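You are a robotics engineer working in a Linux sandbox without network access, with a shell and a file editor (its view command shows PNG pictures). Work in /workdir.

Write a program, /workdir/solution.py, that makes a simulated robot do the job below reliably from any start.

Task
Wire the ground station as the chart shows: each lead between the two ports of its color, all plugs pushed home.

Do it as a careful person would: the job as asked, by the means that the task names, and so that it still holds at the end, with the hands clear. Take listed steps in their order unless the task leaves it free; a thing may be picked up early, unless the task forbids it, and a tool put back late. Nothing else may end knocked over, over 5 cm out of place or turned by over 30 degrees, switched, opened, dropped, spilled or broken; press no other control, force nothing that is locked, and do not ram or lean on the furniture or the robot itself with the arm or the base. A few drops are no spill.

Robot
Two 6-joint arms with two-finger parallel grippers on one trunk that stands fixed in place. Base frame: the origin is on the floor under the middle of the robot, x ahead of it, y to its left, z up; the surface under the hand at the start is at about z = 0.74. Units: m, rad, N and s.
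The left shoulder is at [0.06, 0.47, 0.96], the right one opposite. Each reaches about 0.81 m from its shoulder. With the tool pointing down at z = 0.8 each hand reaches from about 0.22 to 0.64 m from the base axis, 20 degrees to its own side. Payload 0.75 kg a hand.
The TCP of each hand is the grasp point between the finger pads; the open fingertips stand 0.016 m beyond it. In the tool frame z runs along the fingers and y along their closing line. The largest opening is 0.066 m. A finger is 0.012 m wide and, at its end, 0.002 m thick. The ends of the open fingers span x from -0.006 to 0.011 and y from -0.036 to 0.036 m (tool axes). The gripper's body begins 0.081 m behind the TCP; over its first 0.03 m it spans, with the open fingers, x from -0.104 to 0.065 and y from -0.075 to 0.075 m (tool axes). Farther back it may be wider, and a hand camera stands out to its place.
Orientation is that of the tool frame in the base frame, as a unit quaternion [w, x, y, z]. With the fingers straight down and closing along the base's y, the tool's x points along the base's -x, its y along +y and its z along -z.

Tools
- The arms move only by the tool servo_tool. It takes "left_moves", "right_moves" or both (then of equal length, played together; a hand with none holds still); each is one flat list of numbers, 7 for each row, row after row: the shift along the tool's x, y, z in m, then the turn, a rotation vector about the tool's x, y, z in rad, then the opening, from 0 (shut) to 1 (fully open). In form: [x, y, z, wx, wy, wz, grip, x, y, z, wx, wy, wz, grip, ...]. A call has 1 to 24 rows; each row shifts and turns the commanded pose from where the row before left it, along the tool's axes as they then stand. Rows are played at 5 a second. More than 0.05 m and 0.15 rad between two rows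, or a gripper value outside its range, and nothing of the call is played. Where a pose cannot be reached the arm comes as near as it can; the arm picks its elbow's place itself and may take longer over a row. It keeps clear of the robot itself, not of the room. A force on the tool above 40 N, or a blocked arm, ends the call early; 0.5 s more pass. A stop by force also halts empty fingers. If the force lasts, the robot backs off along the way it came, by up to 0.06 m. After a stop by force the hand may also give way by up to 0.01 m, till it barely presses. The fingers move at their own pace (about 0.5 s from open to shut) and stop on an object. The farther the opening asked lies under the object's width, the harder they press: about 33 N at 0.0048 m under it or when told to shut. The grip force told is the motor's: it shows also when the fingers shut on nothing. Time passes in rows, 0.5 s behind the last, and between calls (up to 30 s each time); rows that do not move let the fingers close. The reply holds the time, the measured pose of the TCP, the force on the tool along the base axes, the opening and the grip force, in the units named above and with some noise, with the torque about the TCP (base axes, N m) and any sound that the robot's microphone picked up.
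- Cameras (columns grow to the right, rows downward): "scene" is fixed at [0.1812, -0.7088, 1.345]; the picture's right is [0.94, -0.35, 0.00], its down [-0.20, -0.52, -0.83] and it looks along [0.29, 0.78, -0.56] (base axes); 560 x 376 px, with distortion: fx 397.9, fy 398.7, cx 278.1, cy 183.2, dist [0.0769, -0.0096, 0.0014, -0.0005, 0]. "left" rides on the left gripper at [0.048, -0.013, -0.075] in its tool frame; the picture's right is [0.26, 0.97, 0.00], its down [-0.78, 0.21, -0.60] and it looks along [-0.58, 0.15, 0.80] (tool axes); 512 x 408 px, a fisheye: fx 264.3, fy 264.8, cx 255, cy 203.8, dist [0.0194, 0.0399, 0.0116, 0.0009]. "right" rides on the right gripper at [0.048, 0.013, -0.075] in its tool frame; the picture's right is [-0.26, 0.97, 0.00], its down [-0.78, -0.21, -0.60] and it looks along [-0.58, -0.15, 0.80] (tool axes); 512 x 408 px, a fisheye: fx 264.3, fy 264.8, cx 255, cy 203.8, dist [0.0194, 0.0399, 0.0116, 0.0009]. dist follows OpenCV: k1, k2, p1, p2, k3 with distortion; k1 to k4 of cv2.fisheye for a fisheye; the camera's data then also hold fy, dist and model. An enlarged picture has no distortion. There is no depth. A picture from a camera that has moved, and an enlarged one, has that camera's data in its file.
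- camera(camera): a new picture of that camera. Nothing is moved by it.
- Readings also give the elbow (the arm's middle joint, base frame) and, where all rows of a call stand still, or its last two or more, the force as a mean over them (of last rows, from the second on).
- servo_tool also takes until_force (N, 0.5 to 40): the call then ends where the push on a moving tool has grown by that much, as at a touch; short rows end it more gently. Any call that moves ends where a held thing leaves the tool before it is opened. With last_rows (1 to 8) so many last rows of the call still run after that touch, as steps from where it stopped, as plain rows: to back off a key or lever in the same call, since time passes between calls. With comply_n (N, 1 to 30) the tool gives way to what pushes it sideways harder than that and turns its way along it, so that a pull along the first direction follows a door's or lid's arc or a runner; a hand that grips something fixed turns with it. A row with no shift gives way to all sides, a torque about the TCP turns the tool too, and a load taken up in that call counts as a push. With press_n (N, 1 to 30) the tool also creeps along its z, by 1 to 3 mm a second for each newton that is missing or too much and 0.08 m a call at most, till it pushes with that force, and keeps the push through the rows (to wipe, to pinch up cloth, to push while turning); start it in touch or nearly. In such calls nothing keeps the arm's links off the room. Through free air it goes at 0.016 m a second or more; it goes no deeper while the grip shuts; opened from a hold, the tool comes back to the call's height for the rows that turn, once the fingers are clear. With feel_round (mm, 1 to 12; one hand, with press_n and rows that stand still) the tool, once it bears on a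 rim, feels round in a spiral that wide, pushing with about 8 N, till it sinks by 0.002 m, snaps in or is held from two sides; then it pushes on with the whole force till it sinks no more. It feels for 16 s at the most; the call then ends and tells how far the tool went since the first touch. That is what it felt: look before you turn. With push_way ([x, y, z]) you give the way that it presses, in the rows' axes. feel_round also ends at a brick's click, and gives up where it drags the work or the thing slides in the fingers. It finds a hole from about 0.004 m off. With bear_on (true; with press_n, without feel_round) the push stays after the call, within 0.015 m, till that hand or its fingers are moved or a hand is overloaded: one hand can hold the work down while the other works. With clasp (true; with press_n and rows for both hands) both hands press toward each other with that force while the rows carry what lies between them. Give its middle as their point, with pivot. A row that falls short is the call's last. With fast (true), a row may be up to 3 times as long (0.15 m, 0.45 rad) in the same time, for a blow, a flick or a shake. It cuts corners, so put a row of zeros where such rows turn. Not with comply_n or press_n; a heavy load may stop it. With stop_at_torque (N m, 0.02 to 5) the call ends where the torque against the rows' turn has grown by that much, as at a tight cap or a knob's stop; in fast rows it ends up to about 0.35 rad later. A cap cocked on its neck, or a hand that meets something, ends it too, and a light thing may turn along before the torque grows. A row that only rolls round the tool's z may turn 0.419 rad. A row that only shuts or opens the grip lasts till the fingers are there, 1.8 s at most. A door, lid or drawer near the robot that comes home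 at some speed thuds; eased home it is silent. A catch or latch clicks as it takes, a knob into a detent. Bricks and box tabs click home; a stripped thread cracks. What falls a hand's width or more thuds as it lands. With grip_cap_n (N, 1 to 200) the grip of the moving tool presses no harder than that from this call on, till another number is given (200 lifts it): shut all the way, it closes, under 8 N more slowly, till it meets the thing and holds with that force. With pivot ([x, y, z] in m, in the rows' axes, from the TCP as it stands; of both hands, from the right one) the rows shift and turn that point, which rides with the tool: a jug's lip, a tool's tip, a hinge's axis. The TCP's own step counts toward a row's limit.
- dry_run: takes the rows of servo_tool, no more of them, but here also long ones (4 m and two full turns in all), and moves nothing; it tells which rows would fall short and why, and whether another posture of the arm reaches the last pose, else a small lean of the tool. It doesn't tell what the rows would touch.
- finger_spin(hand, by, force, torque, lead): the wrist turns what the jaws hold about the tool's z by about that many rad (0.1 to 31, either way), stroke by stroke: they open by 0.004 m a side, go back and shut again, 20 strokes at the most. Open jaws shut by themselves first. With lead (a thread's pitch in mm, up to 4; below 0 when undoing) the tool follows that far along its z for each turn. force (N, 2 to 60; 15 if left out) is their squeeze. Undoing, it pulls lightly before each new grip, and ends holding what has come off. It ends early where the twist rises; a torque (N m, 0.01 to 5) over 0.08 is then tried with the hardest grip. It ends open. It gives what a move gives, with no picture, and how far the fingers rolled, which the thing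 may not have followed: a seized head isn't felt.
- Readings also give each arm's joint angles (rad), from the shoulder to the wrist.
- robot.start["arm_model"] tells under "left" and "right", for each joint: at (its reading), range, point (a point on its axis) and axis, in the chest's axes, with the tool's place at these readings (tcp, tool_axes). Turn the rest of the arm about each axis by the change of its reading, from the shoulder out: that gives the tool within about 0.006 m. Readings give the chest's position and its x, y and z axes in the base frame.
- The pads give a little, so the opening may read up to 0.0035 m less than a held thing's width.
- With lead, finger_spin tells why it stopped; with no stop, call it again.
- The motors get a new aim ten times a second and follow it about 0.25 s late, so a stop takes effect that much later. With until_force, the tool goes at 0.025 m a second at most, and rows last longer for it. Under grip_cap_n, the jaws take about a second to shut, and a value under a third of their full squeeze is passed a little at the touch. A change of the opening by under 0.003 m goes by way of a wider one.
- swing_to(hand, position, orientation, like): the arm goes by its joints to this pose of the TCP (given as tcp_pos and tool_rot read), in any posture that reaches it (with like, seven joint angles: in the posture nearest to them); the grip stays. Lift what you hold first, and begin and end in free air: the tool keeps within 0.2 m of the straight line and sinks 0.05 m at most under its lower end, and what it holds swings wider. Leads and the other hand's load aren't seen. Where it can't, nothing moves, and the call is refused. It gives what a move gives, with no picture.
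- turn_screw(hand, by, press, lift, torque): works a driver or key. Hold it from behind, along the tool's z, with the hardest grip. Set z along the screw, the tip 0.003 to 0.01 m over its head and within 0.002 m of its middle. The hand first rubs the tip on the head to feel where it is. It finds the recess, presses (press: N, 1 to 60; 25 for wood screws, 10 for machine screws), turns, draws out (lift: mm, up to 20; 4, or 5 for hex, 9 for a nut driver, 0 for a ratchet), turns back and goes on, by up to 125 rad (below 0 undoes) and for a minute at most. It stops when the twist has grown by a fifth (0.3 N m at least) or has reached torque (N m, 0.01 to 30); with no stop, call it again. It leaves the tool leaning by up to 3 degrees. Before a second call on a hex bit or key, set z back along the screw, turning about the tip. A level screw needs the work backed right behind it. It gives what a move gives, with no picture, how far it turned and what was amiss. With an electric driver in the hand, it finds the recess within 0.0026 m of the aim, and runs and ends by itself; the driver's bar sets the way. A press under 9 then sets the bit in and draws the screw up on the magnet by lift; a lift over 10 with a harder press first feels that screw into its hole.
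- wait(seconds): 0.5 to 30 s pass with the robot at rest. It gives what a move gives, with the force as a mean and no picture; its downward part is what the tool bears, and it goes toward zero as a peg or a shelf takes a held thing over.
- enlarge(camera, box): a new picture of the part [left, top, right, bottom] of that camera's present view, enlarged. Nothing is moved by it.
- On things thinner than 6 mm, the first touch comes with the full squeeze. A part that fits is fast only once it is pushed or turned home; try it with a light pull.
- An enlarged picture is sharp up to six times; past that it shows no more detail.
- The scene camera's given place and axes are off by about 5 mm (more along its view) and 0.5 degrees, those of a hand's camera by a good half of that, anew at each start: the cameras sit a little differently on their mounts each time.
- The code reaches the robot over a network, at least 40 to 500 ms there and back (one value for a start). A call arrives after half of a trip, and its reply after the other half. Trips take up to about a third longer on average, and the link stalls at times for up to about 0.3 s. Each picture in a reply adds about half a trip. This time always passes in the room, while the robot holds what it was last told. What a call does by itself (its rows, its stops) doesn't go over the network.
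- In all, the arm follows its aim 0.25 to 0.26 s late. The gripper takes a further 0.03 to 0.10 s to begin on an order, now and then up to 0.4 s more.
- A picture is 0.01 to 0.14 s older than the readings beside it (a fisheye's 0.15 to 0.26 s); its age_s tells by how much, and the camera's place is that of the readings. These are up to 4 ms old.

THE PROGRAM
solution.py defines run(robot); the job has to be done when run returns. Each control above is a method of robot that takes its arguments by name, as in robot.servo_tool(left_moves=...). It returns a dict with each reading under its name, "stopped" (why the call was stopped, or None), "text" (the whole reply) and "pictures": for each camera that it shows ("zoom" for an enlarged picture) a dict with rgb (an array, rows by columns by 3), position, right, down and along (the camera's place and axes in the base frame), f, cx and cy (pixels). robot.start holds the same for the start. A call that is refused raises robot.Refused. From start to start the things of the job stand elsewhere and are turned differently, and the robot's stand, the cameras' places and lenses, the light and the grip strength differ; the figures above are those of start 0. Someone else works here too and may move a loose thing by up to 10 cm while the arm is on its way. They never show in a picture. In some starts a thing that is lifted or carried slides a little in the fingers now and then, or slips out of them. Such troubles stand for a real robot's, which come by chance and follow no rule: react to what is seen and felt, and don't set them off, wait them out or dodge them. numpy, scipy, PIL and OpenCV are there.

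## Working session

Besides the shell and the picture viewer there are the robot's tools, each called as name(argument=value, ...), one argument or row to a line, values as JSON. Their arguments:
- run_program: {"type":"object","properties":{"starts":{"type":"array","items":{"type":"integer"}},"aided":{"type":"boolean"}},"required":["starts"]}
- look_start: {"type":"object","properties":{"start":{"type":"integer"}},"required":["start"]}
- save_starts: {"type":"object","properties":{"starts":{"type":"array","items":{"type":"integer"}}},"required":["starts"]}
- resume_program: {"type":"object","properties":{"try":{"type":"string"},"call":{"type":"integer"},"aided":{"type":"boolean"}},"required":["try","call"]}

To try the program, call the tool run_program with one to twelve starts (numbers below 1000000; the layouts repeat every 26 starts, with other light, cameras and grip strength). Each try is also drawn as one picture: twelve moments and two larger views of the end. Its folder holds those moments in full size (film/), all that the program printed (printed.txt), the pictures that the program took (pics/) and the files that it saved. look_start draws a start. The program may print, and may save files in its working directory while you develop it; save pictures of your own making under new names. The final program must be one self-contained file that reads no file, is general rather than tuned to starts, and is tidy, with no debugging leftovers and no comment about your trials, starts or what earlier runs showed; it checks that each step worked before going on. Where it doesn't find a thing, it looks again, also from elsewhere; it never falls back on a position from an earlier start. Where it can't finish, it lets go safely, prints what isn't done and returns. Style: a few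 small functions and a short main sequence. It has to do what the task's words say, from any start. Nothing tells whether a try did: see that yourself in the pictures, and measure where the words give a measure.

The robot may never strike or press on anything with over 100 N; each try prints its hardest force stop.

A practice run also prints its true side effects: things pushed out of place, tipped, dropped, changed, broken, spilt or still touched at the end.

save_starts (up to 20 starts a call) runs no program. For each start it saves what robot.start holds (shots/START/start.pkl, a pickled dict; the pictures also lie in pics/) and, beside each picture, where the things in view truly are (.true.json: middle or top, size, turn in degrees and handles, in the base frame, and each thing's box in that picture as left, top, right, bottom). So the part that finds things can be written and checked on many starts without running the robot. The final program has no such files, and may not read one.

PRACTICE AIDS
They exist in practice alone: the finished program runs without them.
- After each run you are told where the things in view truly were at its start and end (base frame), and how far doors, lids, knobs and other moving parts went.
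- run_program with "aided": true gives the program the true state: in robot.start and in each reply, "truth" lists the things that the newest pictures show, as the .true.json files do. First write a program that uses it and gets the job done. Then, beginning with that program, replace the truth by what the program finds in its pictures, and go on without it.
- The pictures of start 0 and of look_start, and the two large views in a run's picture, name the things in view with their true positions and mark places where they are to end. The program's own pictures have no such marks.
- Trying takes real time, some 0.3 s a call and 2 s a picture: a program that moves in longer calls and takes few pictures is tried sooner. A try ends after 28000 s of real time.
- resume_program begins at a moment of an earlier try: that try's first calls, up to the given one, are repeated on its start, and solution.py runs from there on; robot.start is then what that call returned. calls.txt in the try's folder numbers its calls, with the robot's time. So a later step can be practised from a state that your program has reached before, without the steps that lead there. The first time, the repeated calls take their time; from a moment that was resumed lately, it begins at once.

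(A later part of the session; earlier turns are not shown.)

```bash
cd /workdir; cat > mont2.py <<'E'
import sys,pickle,numpy as np,cv2
def load(s): return pickle.load(open(f'shots/{s}/start.pkl','rb'))
ss=[int(a) for a in sys.argv[2:]]
ims=[]
for s in ss:
    d=load(s)
    im=d['pictures']['scene']['rgb'].copy()
    im=cv2.resize(im,(560,376))
    cv2.putText(im,f'{s}',(5,20),0,0.7,(255,0,255),2)
    ims.append(im)
while len(ims)%3: ims.append(ims[0]*0)
cv2.imwrite(sys.argv[1],np.vstack([np.hstack(ims[i:i+3]) for i in range(0,len(ims),3)])[:,:,::-1])
E
python3 mont2.py v/a.png 12 13 14 15 16 17 18 19 20 21 22 23 24 25
python3 - <<'E'
import json,pickle,numpy as np
for s in range(26):
    th={}
    for c in ['scene','left','right']:
        for t in json.load(open(f'shots/{s}/pics/000_{c}.true.json'))['things']:
            th[(t['name'],tuple(t['centre']))]=t
    d=pickle.load(open(f'shots/{s}/start.pkl','rb'))
    print(s, d['left_tcp_pos'], d['right_tcp_pos'], d['chest position'], d['pictures']['scene']['position'], d['pictures']['scene']['rgb'].shape, d['pictures']['left']['f'], d['pictures']['left']['rgb'].shape)
    print('   ',[ (k[0][:3],k[1][:2],t['yaw']) for k,t in th.items() if 'plug' in k[0]])
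    print('   ',[ (k[0],k[1],t.get('yaw')) for k,t in th.items() if 'plug' not in k[0] and 'lead' not in k[0] and 'stick' not in k[0]])
E
```

```text
0 [0.3801, 0.1734, 0.985] [0.3327, -0.1166, 0.9846] [-0.0002, 0.0, 0.9598] [ 0.1812 -0.7088  1.345 ] (376, 560, 3) 264.3 (408, 512, 3)
    [('red', (0.488, 0.363), 177.0), ('red', (0.369, -0.104), 178.0), ('blu', (0.33, 0.217), 177.0), ('blu', (0.303, -0.277), 177.0), ('yel', (0.417, 0.247), -179.0), ('yel', (0.458, -0.251), -176.0), ('gre', (0.311, 0.308), 174.0), ('gre', (0.256, -0.189), 174.0)]
    [('peg block', (0.42, 0.415, 0.747), -90.0), ('wiring chart', (0.706, 0.129, 0.923), -89.0)]
1 [0.3112, 0.1696, 1.0529] [0.3756, -0.1816, 0.9854] [0.0001, 0.0, 0.9601] [ 0.0838 -0.2446  2.0967] (376, 560, 3) 264.3 (408, 512, 3)
    [('red', (0.291, 0.364), -173.0), ('red', (0.377, -0.113), -150.0), ('blu', (0.313, 0.225), -163.0), ('blu', (0.357, -0.243), -175.0), ('yel', (0.477, 0.272), 175.0), ('yel', (0.436, -0.226), 175.0), ('gre', (0.248, 0.25), 179.0), ('gre', (0.236, -0.25), 179.0)]
    [('peg block', (0.42, 0.415, 0.747), -90.0)]
2 [0.2937, 0.1988, 1.1079] [0.3342, -0.1125, 1.0076] [-0.0, -0.0001, 0.9601] [0.1073 0.7568 1.3619] (376, 560, 3) 264.3 (408, 512, 3)
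    [('red', (0.343, 0.366), -170.0), ('red', (0.467, -0.112), -166.0), ('blu', (0.392, 0.361), 175.0), ('blu', (0.304, -0.124), 172.0), ('yel', (0.402, 0.269), 170.0), ('yel', (0.332, -0.224), -179.0), ('gre', (0.334, 0.244), 175.0), ('gre', (0.375, -0.247), 180.0)]
    [('wiring chart', (0.707, -0.015, 0.923), -92.0)]
3 [0.4458, 0.3235, 1.0101] [0.3462, -0.0614, 0.983] [-0.0, -0.0002, 0.9601] [0.2502 0.0235 1.7858] (376, 560, 3) 264.3 (408, 512, 3)
    [('red', (0.45, 0.408), 170.0), ('red', (0.367, -0.08), 173.0), ('blu', (0.34, 0.264), -175.0), ('blu', (0.379, -0.23), -175.0), ('yel', (0.473, 0.315), 177.0), ('yel', (0.446, -0.184), 177.0), ('gre', (0.315, 0.368), 177.0), ('gre', (0.289, -0.132), 177.0)]
    [('peg block', (0.42, 0.465, 0.747), -90.0), ('wiring chart', (0.711, 0.212, 0.923), -82.0)]
4 [0.3763, 0.1818, 1.0099] [0.3251, -0.1386, 1.0339] [0.0001, 0.0001, 0.9601] [0.1975 0.1522 1.7665] (376, 560, 3) 264.3 (408, 512, 3)
    [('red', (0.444, 0.335), -7.0), ('red', (0.389, -0.159), -7.0), ('blu', (0.299, 0.263), -178.0), ('blu', (0.317, -0.221), -170.0), ('yel', (0.319, 0.338), -170.0), ('yel', (0.433, -0.147), -167.0), ('gre', (0.289, 0.184), 171.0), ('gre', (0.305, -0.309), -177.0)]
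    [('peg block', (0.42, 0.415, 0.747), -90.0)]
5 [0.3566, 0.2181, 1.0642] [0.3398, -0.0912, 1.0074] [-0.0, 0.0001, 0.9601] [-0.1694  0.8172  2.2428] (376, 560, 3) 264.3 (408, 512, 3)
    [('red', (0.423, 0.313), -173.0), ('red', (0.496, -0.173), -167.0), ('blu', (0.339, 0.312), 178.0), ('blu', (0.324, -0.183), 178.0), ('yel', (0.515, 0.209), 168.0), ('yel', (0.394, -0.276), 162.0), ('gre', (0.275, 0.35), -180.0), ('gre', (0.278, -0.15), -180.0)]
    [('peg block', (0.42, 0.415, 0.747), -90.0), ('wiring chart', (0.707, -0.012, 0.923), -100.0)]
6 [0.3687, 0.277, 1.078] [0.3369, -0.1054, 1.0401] [-0.0, 0.0001, 0.9598] [0.1401 0.7896 1.3784] (376, 560, 3) 264.3 (408, 512, 3)
    [('red', (0.481, 0.35), 167.0), ('red', (0.372, -0.133), 167.0), ('blu', (0.362, 0.354), 177.0), ('blu', (0.332, -0.14), 177.0), ('yel', (0.498, 0.24), 167.0), ('yel', (0.384, -0.247), 167.0), ('gre', (0.281, 0.329), 179.0), ('gre', (0.272, -0.171), 179.0)]
    [('peg block', (0.42, 0.465, 0.747), -90.0)]
7 [0.3782, 0.1762, 0.9842] [0.3361, -0.1068, 0.9838] [-0.0001, 0.0, 0.9598] [0.2493 0.3379 1.7506] (376, 560, 3) 264.3 (408, 512, 3)
    [('red', (0.491, 0.275), -175.0), ('red', (0.394, -0.201), 173.0), ('blu', (0.345, 0.359), -173.0), ('blu', (0.419, -0.132), -172.0), ('yel', (0.415, 0.22), -170.0), ('yel', (0.487, -0.274), -171.0), ('gre', (0.272, 0.345), -180.0), ('gre', (0.274, -0.155), -180.0)]
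    [('peg block', (0.42, 0.415, 0.747), -90.0), ('wiring chart', (0.713, 0.037, 0.923), -95.0)]
8 [0.3728, 0.1881, 0.985] [0.3264, -0.1326, 0.9848] [-0.0001, 0.0002, 0.96] [0.2214 0.0447 1.7926] (376, 560, 3) 264.3 (408, 512, 3)
    [('red', (0.296, 0.371), -174.0), ('red', (0.348, -0.122), -172.0), ('blu', (0.333, 0.246), 174.0), ('blu', (0.324, -0.248), -179.0), ('yel', (0.39, 0.208), -173.0), ('yel', (0.451, -0.288), -173.0), ('gre', (0.245, 0.188), -179.0), ('gre', (0.251, -0.312), -179.0)]
    [('peg block', (0.42, 0.415, 0.747), -90.0)]
9 [0.362, 0.2096, 1.0371] [0.26, -0.1261, 1.0761] [0.0, 0.0, 0.96] [ 0.172  -0.7907  1.1549] (376, 560, 3) 264.3 (408, 512, 3)
    [('red', (0.364, 0.327), -173.0), ('red', (0.468, -0.157), -161.0), ('blu', (0.236, 0.34), -178.0), ('blu', (0.281, -0.152), -178.0), ('yel', (0.49, 0.273), 171.0), ('yel', (0.395, -0.218), 175.0), ('gre', (0.284, 0.254), 166.0), ('gre', (0.251, -0.237), -175.0)]
    [('peg block', (0.42, 0.415, 0.747), -90.0)]
10 [0.3029, 0.184, 1.0993] [0.3412, -0.085, 0.983] [-0.0002, 0.0002, 0.9599] [0.2827 0.7013 1.4982] (376, 560, 3) 264.3 (408, 512, 3)
    [('red', (0.522, 0.262), 173.0), ('red', (0.464, -0.23), 173.0), ('blu', (0.439, 0.373), 168.0), ('blu', (0.333, -0.111), 168.0), ('yel', (0.348, 0.358), -171.0), ('yel', (0.427, -0.135), -171.0), ('gre', (0.249, 0.253), 180.0), ('gre', (0.245, -0.247), 180.0)]
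    [('wiring chart', (0.73, 0.095, 0.923), -97.0)]
11 [0.3092, 0.1728, 1.0767] [0.3215, -0.1459, 1.0322] [0.0003, -0.0002, 0.9598] [-0.3941  0.869   2.0751] (376, 560, 3) 264.3 (408, 512, 3)
    [('red', (0.369, 0.281), -180.0), ('red', (0.377, -0.214), -177.0), ('blu', (0.34, 0.349), -177.0), ('blu', (0.392, -0.144), -174.0), ('yel', (0.5, 0.323), 174.0), ('yel', (0.446, -0.174), 174.0), ('gre', (0.274, 0.199), -174.0), ('gre', (0.325, -0.298), -174.0)]
    [('peg block', (0.42, 0.415, 0.747), -90.0)]
12 [0.3124, 0.1674, 1.0749] [0.3302, -0.1249, 1.0474] [0.0001, 0.0, 0.9601] [-0.0495  1.3563  1.7958] (376, 560, 3) 264.3 (408, 512, 3)
    [('red', (0.374, 0.352), -172.0), ('red', (0.507, -0.127), -165.0), ('blu', (0.46, 0.219), 136.0), ('blu', (0.36, -0.244), 166.0), ('yel', (0.405, 0.27), 167.0), ('yel', (0.465, -0.224), -173.0), ('gre', (0.343, 0.24), 174.0), ('gre', (0.287, -0.257), 174.0)]
    [('peg block', (0.42, 0.415, 0.747), -90.0)]
13 [0.3358, 0.1093, 1.0135] [0.3676, -0.1987, 1.0352] [-0.0001, -0.0001, 0.9599] [ 0.0693 -0.3246  2.059 ] (376, 560, 3) 264.3 (408, 512, 3)
    [('red', (0.317, 0.27), -173.0), ('red', (0.381, -0.219), -175.0), ('blu', (0.424, 0.284), 169.0), ('blu', (0.313, -0.194), 178.0), ('yel', (0.411, 0.157), 175.0), ('yel', (0.419, -0.343), -178.0), ('gre', (0.241, 0.172), -173.0), ('gre', (0.304, -0.324), -173.0)]
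    [('peg block', (0.42, 0.365, 0.747), -90.0), ('wiring chart', (0.715, 0.043, 0.923), -80.0)]
14 [0.3482, 0.0588, 1.0181] [0.361, -0.2897, 1.0664] [0.0002, -0.0001, 0.96] [ 0.2024 -0.9497  1.1546] (376, 560, 3) 264.3 (408, 512, 3)
    [('red', (0.467, 0.161), 170.0), ('red', (0.369, -0.321), 172.0), ('blu', (0.485, 0.083), 169.0), ('blu', (0.367, -0.394), 168.0), ('yel', (0.406, 0.132), -177.0), ('yel', (0.456, -0.365), -176.0), ('gre', (0.308, 0.194), 177.0), ('gre', (0.284, -0.305), 177.0)]
    [('peg block', (0.42, 0.315, 0.747), -90.0), ('wiring chart', (0.707, 0.034, 0.923), -89.0)]
15 [0.3682, 0.2814, 1.0768] [0.3378, -0.0986, 0.9838] [-0.0001, 0.0001, 0.9601] [0.0294 0.1239 1.7574] (376, 560, 3) 264.3 (408, 512, 3)
    [('red', (0.287, 0.442), -169.0), ('red', (0.385, -0.044), -169.0), ('blu', (0.306, 0.281), -178.0), ('blu', (0.322, -0.214), -178.0), ('yel', (0.49, 0.277), 169.0), ('yel', (0.392, -0.213), 169.0), ('gre', (0.233, 0.366), -179.0), ('gre', (0.24, -0.134), -179.0)]
    [('peg block', (0.42, 0.465, 0.747), -90.0), ('wiring chart', (0.711, -0.037, 0.923), -97.0)]
16 [0.3455, 0.321, 1.1087] [0.2824, -0.0554, 1.0444] [0.0002, -0.0, 0.96] [6.0000e-04 1.9390e-01 1.7283e+00] (376, 560, 3) 264.3 (408, 512, 3)
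    [('red', (0.333, 0.407), -176.0), ('red', (0.368, -0.087), -176.0), ('blu', (0.296, 0.29), -172.0), ('blu', (0.363, -0.201), -172.0), ('yel', (0.401, 0.401), -177.0), ('yel', (0.424, -0.099), -177.0), ('gre', (0.281, 0.473), 178.0), ('gre', (0.262, -0.027), 178.0)]
    [('peg block', (0.42, 0.515, 0.747), -90.0)]
17 [0.3096, 0.1712, 1.0757] [0.3375, -0.1003, 1.0098] [-0.0, 0.0001, 0.9601] [ 0.2148 -0.6527  1.4432] (376, 560, 3) 264.3 (408, 512, 3)
    [('red', (0.479, 0.281), -167.0), ('red', (0.374, -0.171), -177.0), ('blu', (0.394, 0.338), 171.0), ('blu', (0.317, -0.151), 171.0), ('yel', (0.426, 0.237), 174.0), ('yel', (0.417, -0.263), 179.0), ('gre', (0.282, 0.321), 179.0), ('gre', (0.269, -0.179), 179.0)]
    [('wiring chart', (0.727, -0.03, 0.923), -86.0), ('peg block', (0.42, 0.415, 0.747), -90.0)]
18 [0.3447, 0.0798, 1.0245] [0.3078, -0.1738, 1.0603] [-0.0003, 0.0, 0.9602] [0.092  0.7036 1.1664] (376, 560, 3) 264.3 (408, 512, 3)
    [('red', (0.49, 0.216), 166.0), ('red', (0.445, -0.273), -172.0), ('blu', (0.467, 0.109), 165.0), ('blu', (0.351, -0.363), 171.0), ('yel', (0.321, 0.198), -167.0), ('yel', (0.461, -0.277), -172.0), ('gre', (0.227, 0.133), 180.0), ('gre', (0.225, -0.367), 180.0)]
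    [('peg block', (0.42, 0.315, 0.747), -90.0)]
19 [0.3614, 0.2096, 1.0444] [0.3289, -0.1278, 1.0058] [0.0, -0.0001, 0.96] [0.0409 1.0024 1.603 ] (376, 560, 3) 264.3 (408, 512, 3)
    [('red', (0.418, 0.311), -172.0), ('red', (0.487, -0.179), -172.0), ('blu', (0.295, 0.274), -170.0), ('blu', (0.332, -0.212), -175.0), ('yel', (0.336, 0.326), -169.0), ('yel', (0.43, -0.165), -169.0), ('gre', (0.261, 0.244), -169.0), ('gre', (0.378, -0.232), 179.0)]
    [('peg block', (0.42, 0.415, 0.747), -90.0)]
20 [0.3698, 0.3305, 1.1144] [0.3464, -0.0607, 0.9826] [-0.0, 0.0003, 0.9601] [0.1841 0.7148 1.5438] (376, 560, 3) 264.3 (408, 512, 3)
    [('red', (0.515, 0.43), 175.0), ('red', (0.473, -0.064), 175.0), ('blu', (0.33, 0.362), -178.0), ('blu', (0.348, -0.133), -178.0), ('yel', (0.455, 0.388), 172.0), ('yel', (0.389, -0.108), 172.0), ('gre', (0.245, 0.352), -175.0), ('gre', (0.291, -0.146), -175.0)]
    [('peg block', (0.42, 0.515, 0.747), -90.0)]
21 [0.3066, 0.1771, 1.0658] [0.3182, -0.1538, 1.0207] [0.0001, -0.0002, 0.9601] [ 0.2447 -0.7571  1.2254] (376, 560, 3) 264.3 (408, 512, 3)
    [('red', (0.406, 0.31), -173.0), ('red', (0.463, -0.18), -173.0), ('blu', (0.304, 0.259), -179.0), ('blu', (0.31, -0.236), -179.0), ('yel', (0.513, 0.24), 170.0), ('yel', (0.402, -0.244), 180.0), ('gre', (0.235, 0.284), -175.0), ('gre', (0.275, -0.214), -175.0)]
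    [('peg block', (0.42, 0.415, 0.747), -90.0)]
22 [0.3145, 0.1638, 1.1033] [0.3473, -0.0538, 0.9826] [0.0001, 0.0, 0.96] [0.1656 0.7727 1.4197] (376, 560, 3) 264.3 (408, 512, 3)
    [('red', (0.488, 0.221), 168.0), ('red', (0.381, -0.257), 175.0), ('blu', (0.301, 0.349), -172.0), ('blu', (0.389, -0.134), -174.0), ('yel', (0.439, 0.262), 177.0), ('yel', (0.443, -0.233), 178.0), ('gre', (0.331, 0.423), -178.0), ('gre', (0.344, -0.073), -172.0)]
    [('wiring chart', (0.73, 0.018, 0.923), -93.0)]
23 [0.2713, 0.1005, 1.0653] [0.2601, -0.1257, 1.0747] [-0.0001, 0.0002, 0.9599] [ 0.2687 -0.5424  1.5833] (376, 560, 3) 264.3 (408, 512, 3)
    [('red', (0.389, 0.26), 176.0), ('red', (0.353, -0.234), 176.0), ('blu', (0.425, 0.311), 177.0), ('blu', (0.398, -0.183), 177.0), ('yel', (0.444, 0.22), -174.0), ('yel', (0.494, -0.277), -174.0), ('gre', (0.352, 0.318), 170.0), ('gre', (0.265, -0.175), 170.0)]
    []
24 [0.3087, 0.1741, 1.0539] [0.3289, -0.1292, 1.0103] [-0.0, 0.0, 0.96] [0.25   0.8357 1.1289] (376, 560, 3) 264.3 (408, 512, 3)
    [('red', (0.303, 0.341), -169.0), ('red', (0.396, -0.146), -169.0), ('blu', (0.325, 0.181), 175.0), ('blu', (0.28, -0.312), 175.0), ('yel', (0.495, 0.299), 175.0), ('yel', (0.448, -0.198), 175.0), ('gre', (0.247, 0.257), 180.0), ('gre', (0.243, -0.243), 180.0)]
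    [('peg block', (0.42, 0.415, 0.747), -90.0)]
25 [0.3615, 0.2095, 1.0182] [0.3429, -0.0821, 1.0188] [0.0001, -0.0001, 0.96] [0.0923 0.402  2.0593] (376, 560, 3) 264.3 (408, 512, 3)
    [('red', (0.308, 0.365), -169.0), ('red', (0.398, -0.12), -174.0), ('blu', (0.44, 0.371), 168.0), ('blu', (0.333, -0.11), 175.0), ('yel', (0.456, 0.246), 169.0), ('yel', (0.366, -0.239), -174.0), ('gre', (0.242, 0.257), 179.0), ('gre', (0.233, -0.243), 179.0)]
    [('peg block', (0.42, 0.465, 0.747), -90.0), ('wiring chart', (0.714, 0.087, 0.923), -102.0)]
```

View /workdir/v/a.png

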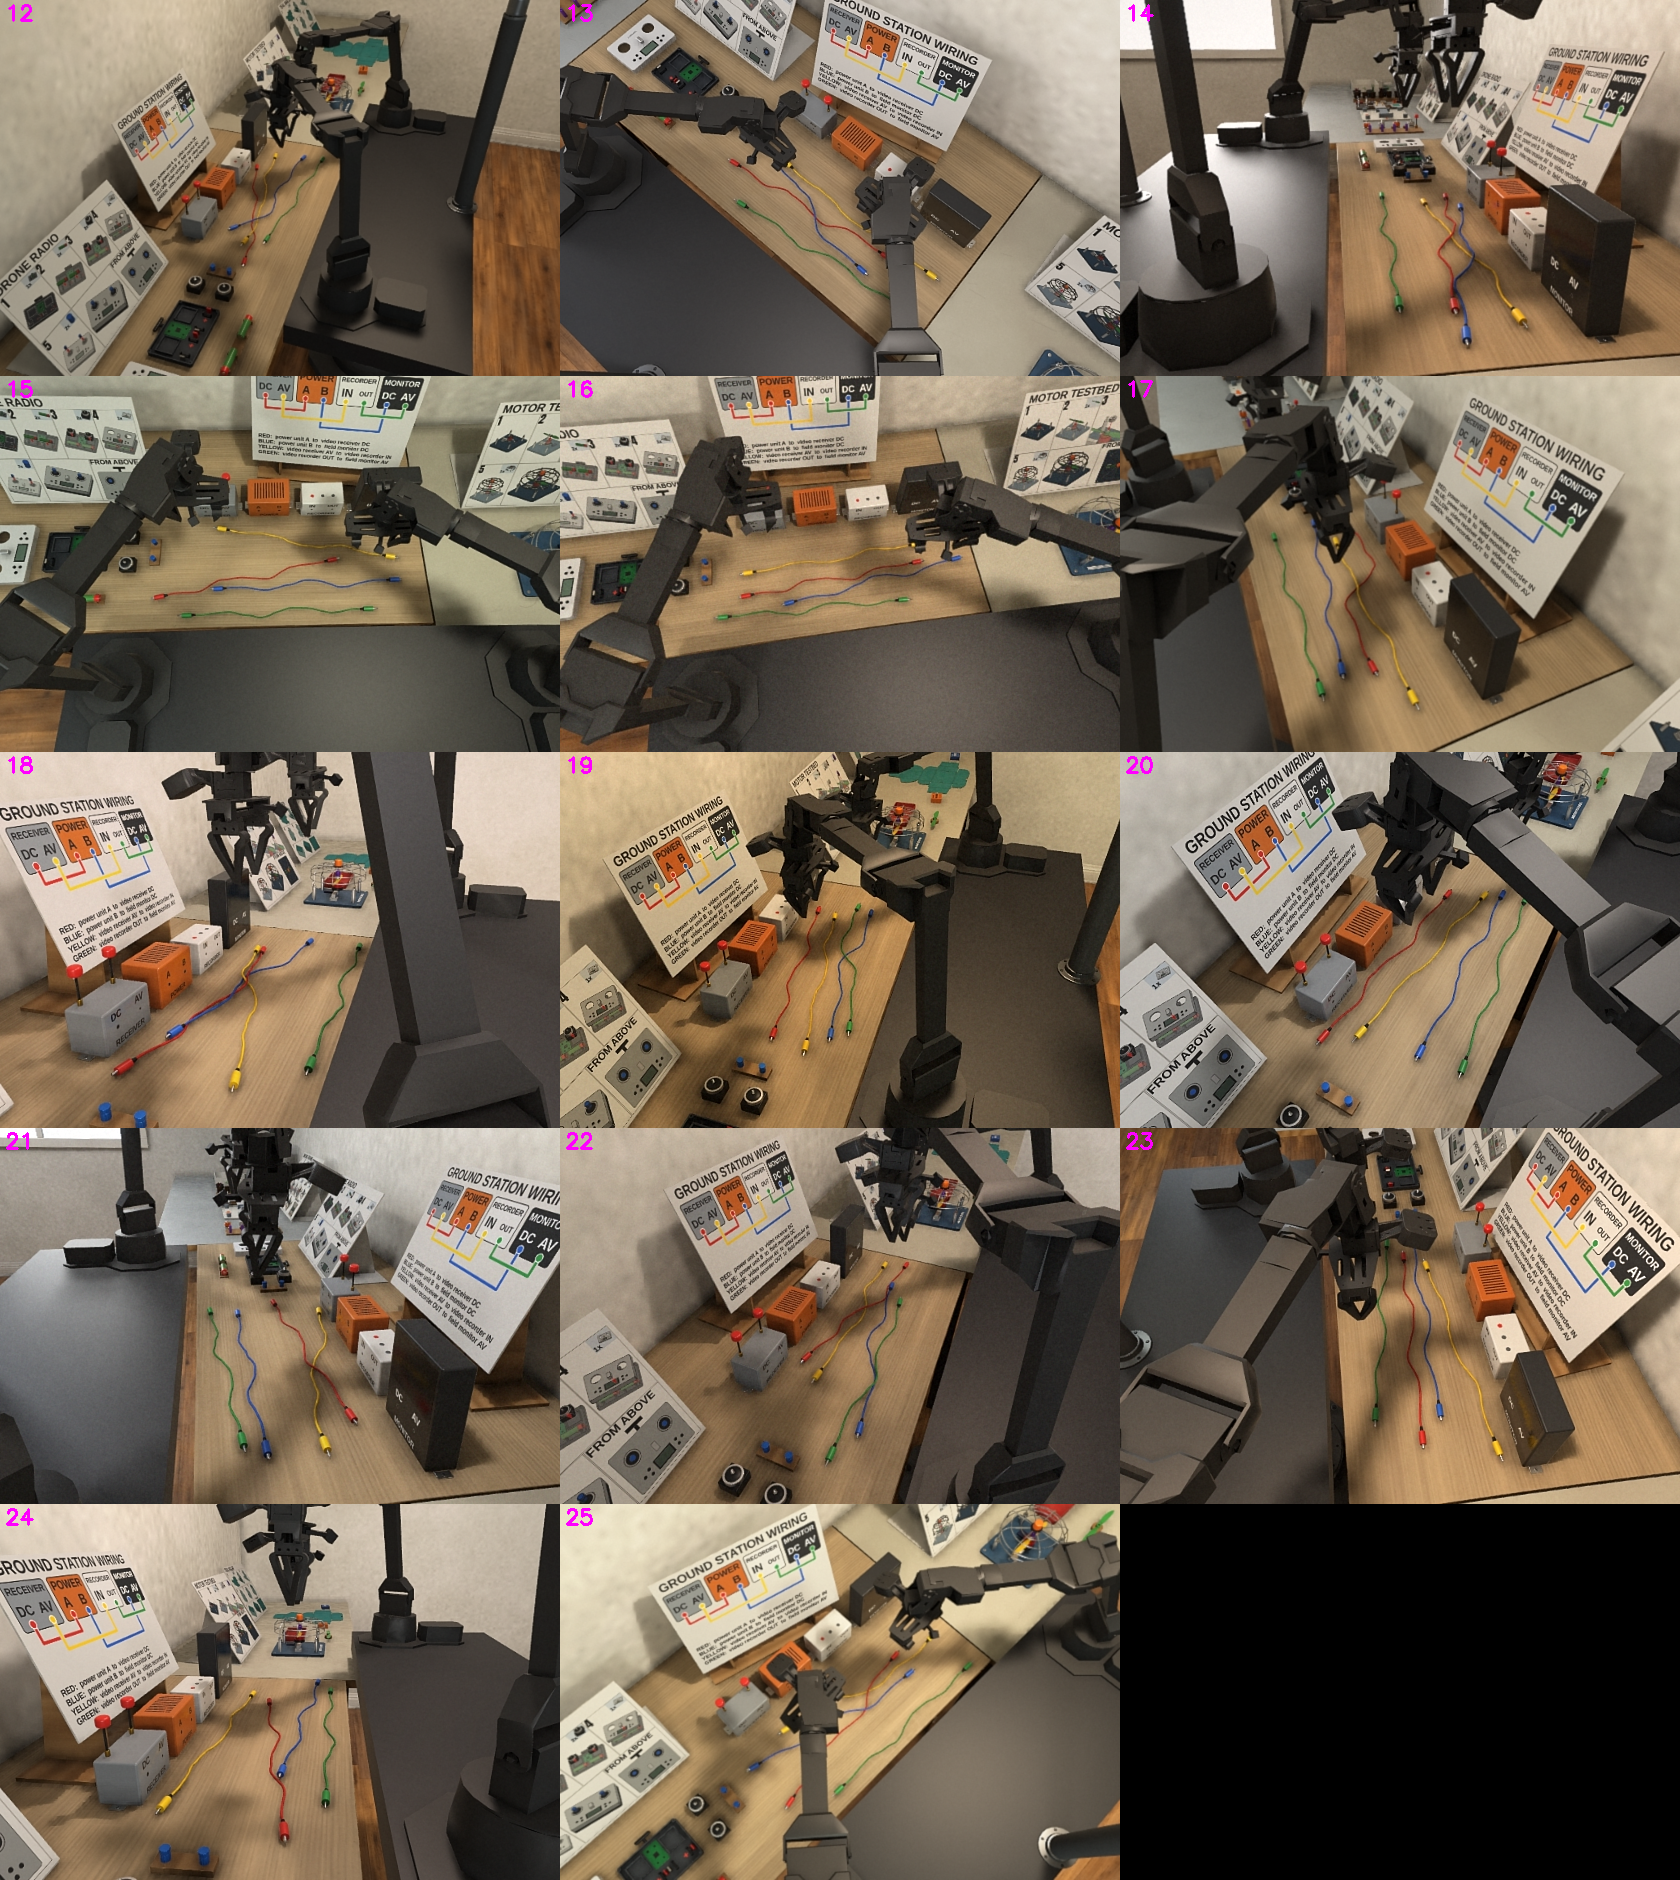

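```bash
cd /workdir; mkdir -p dev; cat > dev/lib0.py <<'E'
import numpy as np, cv2, pickle, time
from scipy.spatial.transform import Rotation as Rot
np.set_printoptions(precision=4,suppress=True,linewidth=200)
R0=np.diag([-1.,1,-1])
def ori(yaw,pitch,roll=0):
    return Rot.from_euler('ZXY',[yaw,roll,-pitch],degrees=True).as_matrix()@R0
def q2R(q): return Rot.from_quat([q[1],q[2],q[3],q[0]]).as_matrix()
LOG=[]
class Arm:
    def __init__(s,robot,side):
        s.robot=robot; s.side=side; s.take(robot.start); s.p=s.mp.copy(); s.R=s.mR.copy(); s.g=1.0
    def take(s,r):
        s.r=r; s.mp=np.array(r[s.side+'_tcp_pos']); s.mR=q2R(r[s.side+'_tool_rot'])
    def rows(s,p,R,g,step=0.03,astep=0.12,n=None):
        dp=p-s.p; rv=Rot.from_matrix(s.R.T@R).as_rotvec()
        n=n or max(1,int(np.ceil(max(np.linalg.norm(dp)/step,np.linalg.norm(rv)/astep))))
        out=[]
        for i in range(n):
            Ri=s.R@Rot.from_rotvec(rv*i/n).as_matrix()
            out.append([*(Ri.T@dp/n),*(rv/n),g])
        return out
    def go(s,p=None,R=None,g=None,step=0.03,hold=0,n=None,**kw):
        p=s.p if p is None else np.array(p,float); R=s.R if R is None else R; g=s.g if g is None else g
        rows=s.rows(p,R,g,step,n=n)+[[0,0,0,0,0,0,g]]*hold
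        for i in range(0,len(rows),24):
            r=s.robot.servo_tool(**{s.side+'_moves':[float(x) for row in rows[i:i+24] for x in row]},**kw)
            s.take(r)
            if r['stopped']: print('STOP',r['stopped']); break
        s.p=p.copy(); s.R=R.copy(); s.g=g
        print(f"t={r['time']} {s.side} cmd",p,'err mm',(s.mp-p)*1000,'rot deg',np.degrees(Rot.from_matrix(s.mR@R.T).as_rotvec()),'F',r[s.side+'_wrist_force'],'w',r[s.side+'_width'],list(r['pictures']))
        return r
def snap(robot,cam,box=None,tag=''):
    r=robot.camera(camera=cam) if box is None else robot.enlarge(camera=cam,box=box)
    r['tag']=tag; LOG.append(r); return r
def dump(name='log.pkl'): pickle.dump(LOG,open(name,'wb'))
E
cat > dev/e1.py <<'E'
def run(robot):
    L=Arm(robot,'left'); Rr=Arm(robot,'right')
    r=Rr.go([0.3,-0.3,0.98],ori(0,0)); print(r['text']); print(r.keys())
    r=L.go([0.42,0.2,0.90],ori(0,30)); 
    r=L.go(hold=2); print(r['text'])
    r=snap(robot,'left'); print(r['text']); print(r.keys())
    r=L.go([0.48,0.2,0.81],ori(0,30))
    snap(robot,'left')
    r=snap(robot,'left',[170,140,340,275]); print(r['text']); print({k:(v if k!='rgb' else v.shape) for k,v in r['pictures']['zoom'].items()})
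    snap(robot,'scene',[200,100,440,260])
    for d in [[0,0.001,0],[0,0.001,0],[0,0.001,0],[0,0.002,0],[0,-0.001,0],[0,-0.001,0],[0,-0.002,0],[0,-0.002,0],[0,0,0.001],[0,0,0.001],[0,0,0.002],[0,0,0.002],[0,0,-0.001],[0,0,-0.001],[0,0,-0.002],[0,0,-0.002]]:
        L.go(L.p+d)
    L.go([0.48,0.09,0.81]); snap(robot,'left'); snap(robot,'left',[170,140,340,275])
    L.go([0.40,0.25,0.95])
    Rr.go([0.42,-0.15,0.9],ori(0,30)); Rr.go([0.47,-0.15,0.81]); snap(robot,'right'); snap(robot,'right',[170,140,340,275])
    snap(robot,'scene',[220,130,460,330])
    Rr.go([0.47,-0.03,0.81]); snap(robot,'right'); snap(robot,'right',[170,140,340,275])
    dump()
E
cat dev/lib0.py dev/e1.py > solution.py
```

```text
(no output)
```

run_program(
  starts=[0],
  aided=true,
)

```text
start 0: the program ran to its end; ended at 27 s after 36 calls; force stops 0; side effects: none; picture: runs/004_start0/film.png
truly, at the start (base frame, m): red lead middle [0.43, 0.129, 0.744]; red plug middle [0.488, 0.363, 0.746], turned 177.0 degrees; red plug middle [0.369, -0.104, 0.746], turned 178.0 degrees; blue lead middle [0.315, -0.03, 0.743]; blue plug middle [0.33, 0.217, 0.746], turned 177.0 degrees; blue plug middle [0.303, -0.277, 0.746], turned 177.0 degrees; yellow lead middle [0.439, -0.002, 0.743]; yellow plug middle [0.417, 0.247, 0.746], turned -179.0 degrees; yellow plug middle [0.458, -0.251, 0.746], turned -176.0 degrees; green lead middle [0.284, 0.059, 0.743]; green plug middle [0.311, 0.308, 0.746], turned 174.0 degrees; green plug middle [0.256, -0.189, 0.746], turned 174.0 degrees; blue stick end middle [0.395, 0.415, 0.759], turned -90.0 degrees; blue stick end middle [0.445, 0.415, 0.759], turned -90.0 degrees; peg block middle [0.42, 0.415, 0.747], turned -90.0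 degrees; wiring chart middle [0.706, 0.129, 0.923], turned -89.0 degrees
truly, at the end (base frame, m): red lead middle [0.43, 0.129, 0.744]; red plug middle [0.488, 0.363, 0.746], turned 177.0 degrees; red plug middle [0.369, -0.104, 0.746], turned 178.0 degrees; blue lead middle [0.315, -0.03, 0.743]; blue plug middle [0.33, 0.217, 0.746], turned 177.0 degrees; blue plug middle [0.303, -0.277, 0.746], turned 177.0 degrees; yellow lead middle [0.439, -0.002, 0.743]; yellow plug middle [0.417, 0.247, 0.746], turned -179.0 degrees; yellow plug middle [0.458, -0.251, 0.746], turned -176.0 degrees; green lead middle [0.284, 0.059, 0.743]; green plug middle [0.311, 0.308, 0.746], turned 174.0 degrees; green plug middle [0.256, -0.189, 0.746], turned 174.0 degrees; wiring chart middle [0.706, 0.129, 0.923], turned -89.0 degrees; stick gimbal middle [0.465, 0.485, 0.762], turned -90.0 degrees; radio back shell middle [0.435, 0.63, 0.751], turned -90.0 degrees
.8 left cmd [0.48  0.202 0.81 ] err mm [-1.3 -3.3  2.1] rot deg [-0.3024  0.0929 -0.1997] F [-0.4, -0.3, 1.3] w 0.0659 []
t=8.6 left cmd [0.48  0.203 0.81 ] err mm [-0.8 -3.5  1.9] rot deg [-0.3321  0.0929 -0.089 ] F [-0.1, -0.6, 0.0] w 0.0659 []
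t=9.3 left cmd [0.48  0.205 0.81 ] err mm [-0.2 -4.4  1.2] rot deg [-0.413  -0.0178 -0.2293] F [0.9, -2.2, 0.4] w 0.0659 []
t=10.1 left cmd [0.48  0.204 0.81 ] err mm [-0.2 -3.2  1.1] rot deg [-0.413  -0.0178 -0.2293] F [1.2, -0.2, -0.2] w 0.0659 []
t=10.8 left cmd [0.48  0.203 0.81 ] err mm [-0.3 -2.   1. ] rot deg [-0.4131  0.0929 -0.2294] F [-0.8, 0.1, -0.1] w 0.0659 []
t=11.6 left cmd [0.48  0.201 0.81 ] err mm [-0.9  0.9  0.9] rot deg [-0.251   0.3438  0.0514] F [-1.1, 0.9, 0.5] w 0.0659 []
t=12.3 left cmd [0.48  0.199 0.81 ] err mm [-0.7  3.   1. ] rot deg [-0.17    0.3438  0.1917] F [-1.5, 1.0, 0.2] w 0.0659 []
t=13.0 left cmd [0.48  0.199 0.811] err mm [-0.7  3.   0.4] rot deg [-0.2292  0.3438  0.413 ] F [-1.8, 1.7, 0.6] w 0.0659 []
t=13.8 left cmd [0.48  0.199 0.812] err mm [-0.6  2.8 -0.4] rot deg [-0.2292  0.3438  0.413 ] F [-1.3, 1.9, -0.2] w 0.0659 []
t=14.5 left cmd [0.48  0.199 0.814] err mm [-1.   3.1 -2.5] rot deg [-0.1483  0.4545  0.5534] F [-2.3, 0.9, -0.8] w 0.0659 []
t=15.3 left cmd [0.48  0.199 0.816] err mm [-1.5  3.5 -4.8] rot deg [-0.0079  0.7052  0.4722] F [-1.0, 0.8, -0.7] w 0.0659 []
t=16.0 left cmd [0.48  0.199 0.815] err mm [-1.4  2.9 -3.3] rot deg [-0.1187  0.5654  0.4428] F [-1.9, 1.4, 0.5] w 0.0659 []
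t=16.8 left cmd [0.48  0.199 0.814] err mm [-1.2  2.6 -2. ] rot deg [-0.1187  0.5654  0.4428] F [-1.7, 1.6, -0.4] w 0.0659 []
t=17.5 left cmd [0.48  0.199 0.812] err mm [-0.1  1.9  0.7] rot deg [-0.0593  0.3438  0.2213] F [-1.2, 1.2, 1.4] w 0.0659 []
t=18.3 left cmd [0.48  0.199 0.81 ] err mm [0.3 1.2 2.6] rot deg [-0.2807  0.0929  0.1621] F [-0.5, 0.7, 0.8] w 0.0659 []
t=19.6 left cmd [0.48 0.09 0.81] err mm [-1.6  1.   1. ] rot deg [-0.3104  0.0929  0.2728] F [-2.7, 3.1, 1.3] w 0.0659 []
t=21.9 left cmd [0.4  0.25 0.95] err mm [-1.  -2.8 -0.1] rot deg [-0.1107 -0.0178 -0.0297] F [0.5, -1.7, -1.2] w 0.0659 []
t=23.9 right cmd [ 0.42 -0.15  0.9 ] err mm [-1.7 -5.3  1.1] rot deg [-0.162   0.8161 -0.2806] F [-1.3, -2.2, 0.7] w 0.0659 []
t=25.2 right cmd [ 0.47 -0.15  0.81] err mm [-5.   0.   2.1] rot deg [-0.251   0.4546  0.0514] F [-2.5, -1.9, 1.0] w 0.0659 []
t=26.8 right cmd [ 0.47 -0.03  0.81] err mm [-1.6 -3.2  1.7] rot deg [ 0.0079  0.0929 -0.4725] F [-2.8, -3.2, 1.2] w 0.0659 []
```

```bash
cd /workdir; ls -R runs/004_start0; head -c 7000 runs/004_start0/printed.txt; cat runs/004_start0/calls.txt | head
```

```text
runs/004_start0:
calls.txt
film
film.png
log.pkl
pics
printed.txt
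solution.py

runs/004_start0/film:
00_0s.png
01_6s.png
02_6s.png
03_12s.png
04_12s.png
05_17s.png
06_17s.png
07_22s.png
08_22s.png
09_27s.png
10_27s.png
11_27s.png

runs/004_start0/pics:
000_left.json
000_left.png
000_right.json
000_right.png
000_scene.json
000_scene.png
004_left.json
004_left.png
007_left.json
007_left.png
008_zoom.json
008_zoom.png
009_zoom.json
009_zoom.png
029_left.json
029_left.png
030_zoom.json
030_zoom.png
035_right.json
035_right.png
036_zoom.json
036_zoom.png
037_zoom.json
037_zoom.png
039_right.json
039_right.png
040_zoom.json
040_zoom.png
t=2.0 right cmd [ 0.3  -0.3   0.98] err mm [1.6 3.1 0. ] rot deg [ 0.3438 -0.2292 -0.2292] F [1.2, 1.5, 0.5] w 0.0659 []
time: 2.0
left_tcp_pos: [0.3801, 0.1733, 0.985]
left_tool_rot: [-0.008, 0.002, 1.0, 0.007]
left_wrist_force: [0.2, 1.5, 0.1]
left_ft_torque: [0.01, -0.04, 0.01]
left_width: 0.0659
left_finger_force: 0.0
left_joint angles: [0.747, 0.295, 0.0, 1.428, 0.002, 1.442, 0.742]
left_elbow: [0.1659, 0.3719, 1.2301]
right_tcp_pos: [0.3016, -0.2969, 0.98]
right_tool_rot: [0.002, 0.002, 1.0, 0.003]
right_wrist_force: [1.2, 1.5, 0.5]
right_ft_torque: [-0.01, 0.02, -0.05]
right_width: 0.0659
right_finger_force: 0.0
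right_joint angles: [0.62, -0.168, 0.0, 2.03, 0.005, 1.274, 0.621]
right_elbow: [0.0669, -0.465, 1.266]
right joints allow a turn about the tool's z of: [2.443, -3.665]
chest position: [-0.0002, 0.0, 0.9598]
chest axes: [[1.0, 0.0, 0.0], [0.0, 1.0, 0.0], [0.0, 0.0, 1.0]]
dict_keys(['stopped', 'text', 'time', 'left_tcp_pos', 'left_tool_rot', 'left_wrist_force', 'left_ft_torque', 'left_width', 'left_finger_force', 'left_joint angles', 'left_elbow', 'right_tcp_pos', 'right_tool_rot', 'right_wrist_force', 'right_ft_torque', 'right_width', 'right_finger_force', 'right_joint angles', 'right_elbow', "right joints allow a turn about the tool's z of", 'chest position', 'chest axes', 'truth', 'pictures'])
t=3.5 left cmd [0.42 0.2  0.9 ] err mm [2.  1.  0.8] rot deg [-0.1483  0.4545  0.5534] F [0.8, -0.4, 0.5] w 0.0659 []
t=4.7 left cmd [0.42 0.2  0.9 ] err mm [2.3 1.  0.4] rot deg [-0.17    0.0929  0.1917] F [1.6, -0.7, 0.1] w 0.0659 []
time: 4.7
left_tcp_pos: [0.4223, 0.201, 0.9004]
left_tool_rot: [0.258, -0.002, 0.966, -0.001]
left_wrist_force: [1.6, -0.7, 0.1]
left_mean force: [1.72, -1.22, 0.29]
left_ft_torque: [0.06, 0.03, 0.04]
left_width: 0.0659
left_finger_force: 0.1
left_joint angles: [0.796, 0.227, 0.0, 1.927, -0.588, 0.695, 1.203]
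left_elbow: [0.148, 0.3799, 1.2389]
right_tcp_pos: [0.3005, -0.2972, 0.9797]
right_tool_rot: [0.001, 0.002, 1.0, 0.003]
right_wrist_force: [1.1, 0.8, 0.7]
right_mean force: [1.66, 1.52, 0.41]
right_ft_torque: [-0.04, 0.03, -0.02]
right_width: 0.0659
right_finger_force: 0.1
right_joint angles: [0.62, -0.169, 0.0, 2.033, 0.005, 1.274, 0.62]
right_elbow: [0.0661, -0.465, 1.2661]
left joints allow a turn about the tool's z of: [4.189, -1.745]
chest position: [-0.0002, 0.0, 0.9598]
chest axes: [[1.0, 0.0, 0.0], [0.0, 1.0, 0.0], [0.0, 0.0, 1.0]]
taken
dict_keys(['stopped', 'text', 'taken', 'truth', 'pictures', 'tag'])
t=6.1 left cmd [0.48 0.2  0.81] err mm [-3.1 -1.1  1.8] rot deg [-0.0514  0.3438 -0.251 ] F [-1.8, 1.0, 0.5] w 0.0659 []
2.85 times; it has an f, cx and cy of its own
{'position': array([0.3984, 0.1855, 0.8527]), 'right': array([-0.2182,  0.9672, -0.1295]), 'down': array([0.3782, 0.2062, 0.9025]), 'along': array([ 0.8996,  0.1479, -0.4109]), 'f': 753.3, 'cx': 255.8, 'cy': 244.2, 'age_s': 0.196, 'rgb': (512, 512, 3)}
t=7.1 left cmd [0.48  0.201 0.81 ] err mm [-2.1 -3.1  2. ] rot deg [-0.2728  0.0929 -0.3104] F [-1.1, 1.2, 0.7] w 0.0659 []
t=7.8 left cmd [0.48  0.202 0.81 ] err mm [-1.3 -3.3  2.1] rot deg [-0.3024  0.0929 -0.1997] F [-0.4, -0.3, 1.3] w 0.0659 []
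t=8.6 left cmd [0.48  0.203 0.81 ] err mm [-0.8 -3.5  1.9] rot deg [-0.3321  0.0929 -0.089 ] F [-0.1, -0.6, 0.0] w 0.0659 []
t=9.3 left cmd [0.48  0.205 0.81 ] err mm [-0.2 -4.4  1.2] rot deg [-0.413  -0.0178 -0.2293] F [0.9, -2.2, 0.4] w 0.0659 []
t=10.1 left cmd [0.48  0.204 0.81 ] err mm [-0.2 -3.2  1.1] rot deg [-0.413  -0.0178 -0.2293] F [1.2, -0.2, -0.2] w 0.0659 []
t=10.8 left cmd [0.48  0.203 0.81 ] err mm [-0.3 -2.   1. ] rot deg [-0.4131  0.0929 -0.2294] F [-0.8, 0.1, -0.1] w 0.0659 []
t=11.6 left cmd [0.48  0.201 0.81 ] err mm [-0.9  0.9  0.9] rot deg [-0.251   0.3438  0.0514] F [-1.1, 0.9, 0.5] w 0.0659 []
t=12.3 left cmd [0.48  0.199 0.81 ] err mm [-0.7  3.   1. ] rot deg [-0.17    0.3438  0.1917] F [-1.5, 1.0, 0.2] w 0.0659 []
t=13.0 left cmd [0.48  0.199 0.811] err mm [-0.7  3.   0.4] rot deg [-0.2292  0.3438  0.413 ] F [-1.8, 1.7, 0.6] w 0.0659 []
t=13.8 left cmd [0.48  0.199 0.812] err mm [-0.6  2.8 -0.4] rot deg [-0.2292  0.3438  0.413 ] F [-1.3, 1.9, -0.2] w 0.0659 []
t=14.5 left cmd [0.48  0.199 0.814] err mm [-1.   3.1 -2.5] rot deg [-0.1483  0.4545  0.5534] F [-2.3, 0.9, -0.8] w 0.0659 []
t=15.3 left cmd [0.48  0.199 0.816] err mm [-1.5  3.5 -4.8] rot deg [-0.0079  0.7052  0.4722] F [-1.0, 0.8, -0.7] w 0.0659 []
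t=16.0 left cmd [0.48  0.199 0.815] err mm [-1.4  2.9 -3.3] rot deg [-0.1187  0.5654  0.4428] F [-1.9, 1.4, 0.5] w 0.0659 []
t=16.8 left cmd [0.48  0.199 0.814] err mm [-1.2  2.6 -2. ] rot deg [-0.1187  0.5654  0.4428] F [-1.7, 1.6, -0.4] w 0.0659 []
t=17.5 left cmd [0.48  0.199 0.812] err mm [-0.1  1.9  0.7] rot deg [-0.0593  0.3438  0.2213] F [-1.2, 1.2, 1.4] w 0.0659 []
t=18.3 left cmd [0.48  0.199 0.81 ] err mm [0.3 1.2 2.6] rot deg [-0.2807  0.0929  0.1621] F [-0.5, 0.7, 0.8] w 0.0659 []
t=19.6 left cmd [0.48 0.09 0.81] err mm [-1.6  1.   1. ] rot deg [-0.3104  0.0929  0.2728] F [-2.7, 3.1, 1.3] w 0.0659 []
t=21.9 left cmd [0.4  0.25 0.95] err mm [-1.  -2.8 -0.1] rot deg [-0.1107 -0.0178 -0.0297] F [0.5, -1.7, -1.2] w 0.0659 []
t=23.9 right cmd [ 0.42 -0.15  0.9 ] err mm [-1.7 -5.3  1.1] rot deg [-0.162   0.8161 -0.2806] F [-1.3, -2.2, 0.7] w 0.0659 []
t=25.2 right cmd [ 0.47 -0.15  0.81] err mm [-5.   0.   2.1] rot deg [-0.251   0.4546  0.0514] F [-2.5, -1.9, 1.0] w 0.0659 []
t=26.8 right cmd [ 0.47 -0.03  0.81] err mm [-1.6 -3.2  1.7] rot deg [ 0.0079  0.0929 -0.4725] F [-2.8, -3.2, 1.2] w 0.0659 []
1 2.0 s servo_tool
2 3.5 s servo_tool
3 4.7 s servo_tool
4 4.7 s camera
5 6.1 s servo_tool
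6 6.1 s camera
7 6.2 s enlarge
8 6.3 s enlarge
9 7.1 s servo_tool
10 7.8 s servo_tool
```

View /workdir/runs/004_start0/film.png

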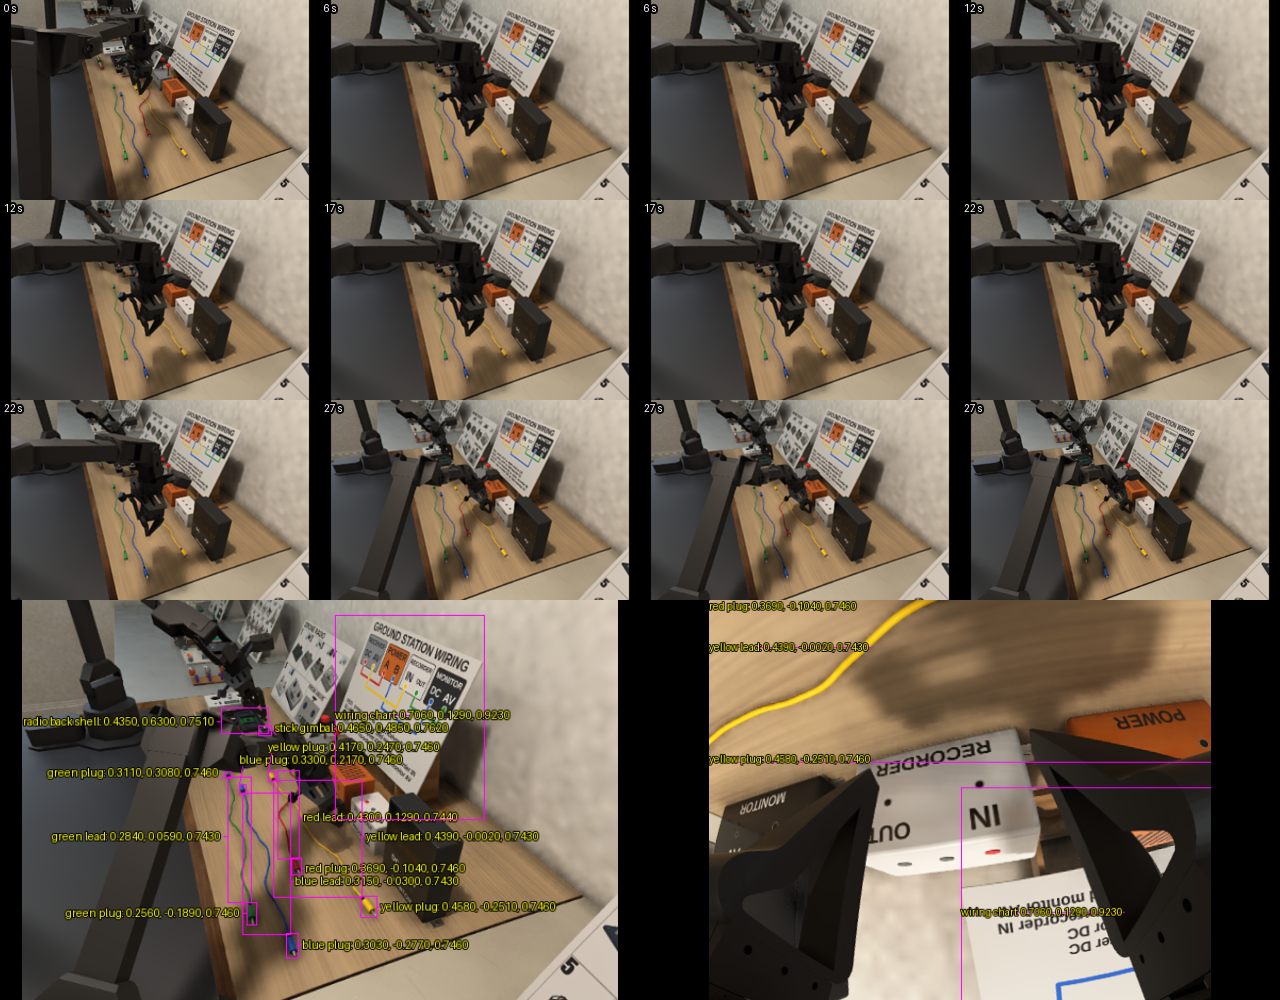

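```bash
cd /workdir; cat > grid.py <<'E'
import sys,cv2,numpy as np,os
# usage: grid.py out cols size files...   (files ending ! are not rotated)
out,cols,size=sys.argv[1],int(sys.argv[2]),int(sys.argv[3]); ims=[]
for f in sys.argv[4:]:
    rot=not f.endswith('!'); f=f.rstrip('!'); im=cv2.imread(f)
    if rot: im=im[::-1,::-1].copy()
    s=size/max(im.shape[:2]); im=cv2.resize(im,None,fx=s,fy=s,interpolation=cv2.INTER_AREA if s<1 else cv2.INTER_CUBIC)
    c=np.zeros((size,size,3),np.uint8); c[:im.shape[0],:im.shape[1]]=im[:size,:size]
    cv2.putText(c,os.path.basename(f)[:-4],(5,18),0,0.55,(255,0,255),2); ims.append(c)
while len(ims)%cols: ims.append(ims[0]*0)
cv2.imwrite(out,np.vstack([np.hstack(ims[i:i+cols]) for i in range(0,len(ims),cols)]))
E
P=runs/004_start0/pics; python3 grid.py v/a.png 3 512 $P/004_left.png $P/007_left.png $P/008_zoom.png $P/009_zoom.png! $P/029_left.png $P/030_zoom.png $P/035_right.png $P/036_zoom.png $P/037_zoom.png! $P/039_right.png $P/040_zoom.png
```

```text
(no output)
```

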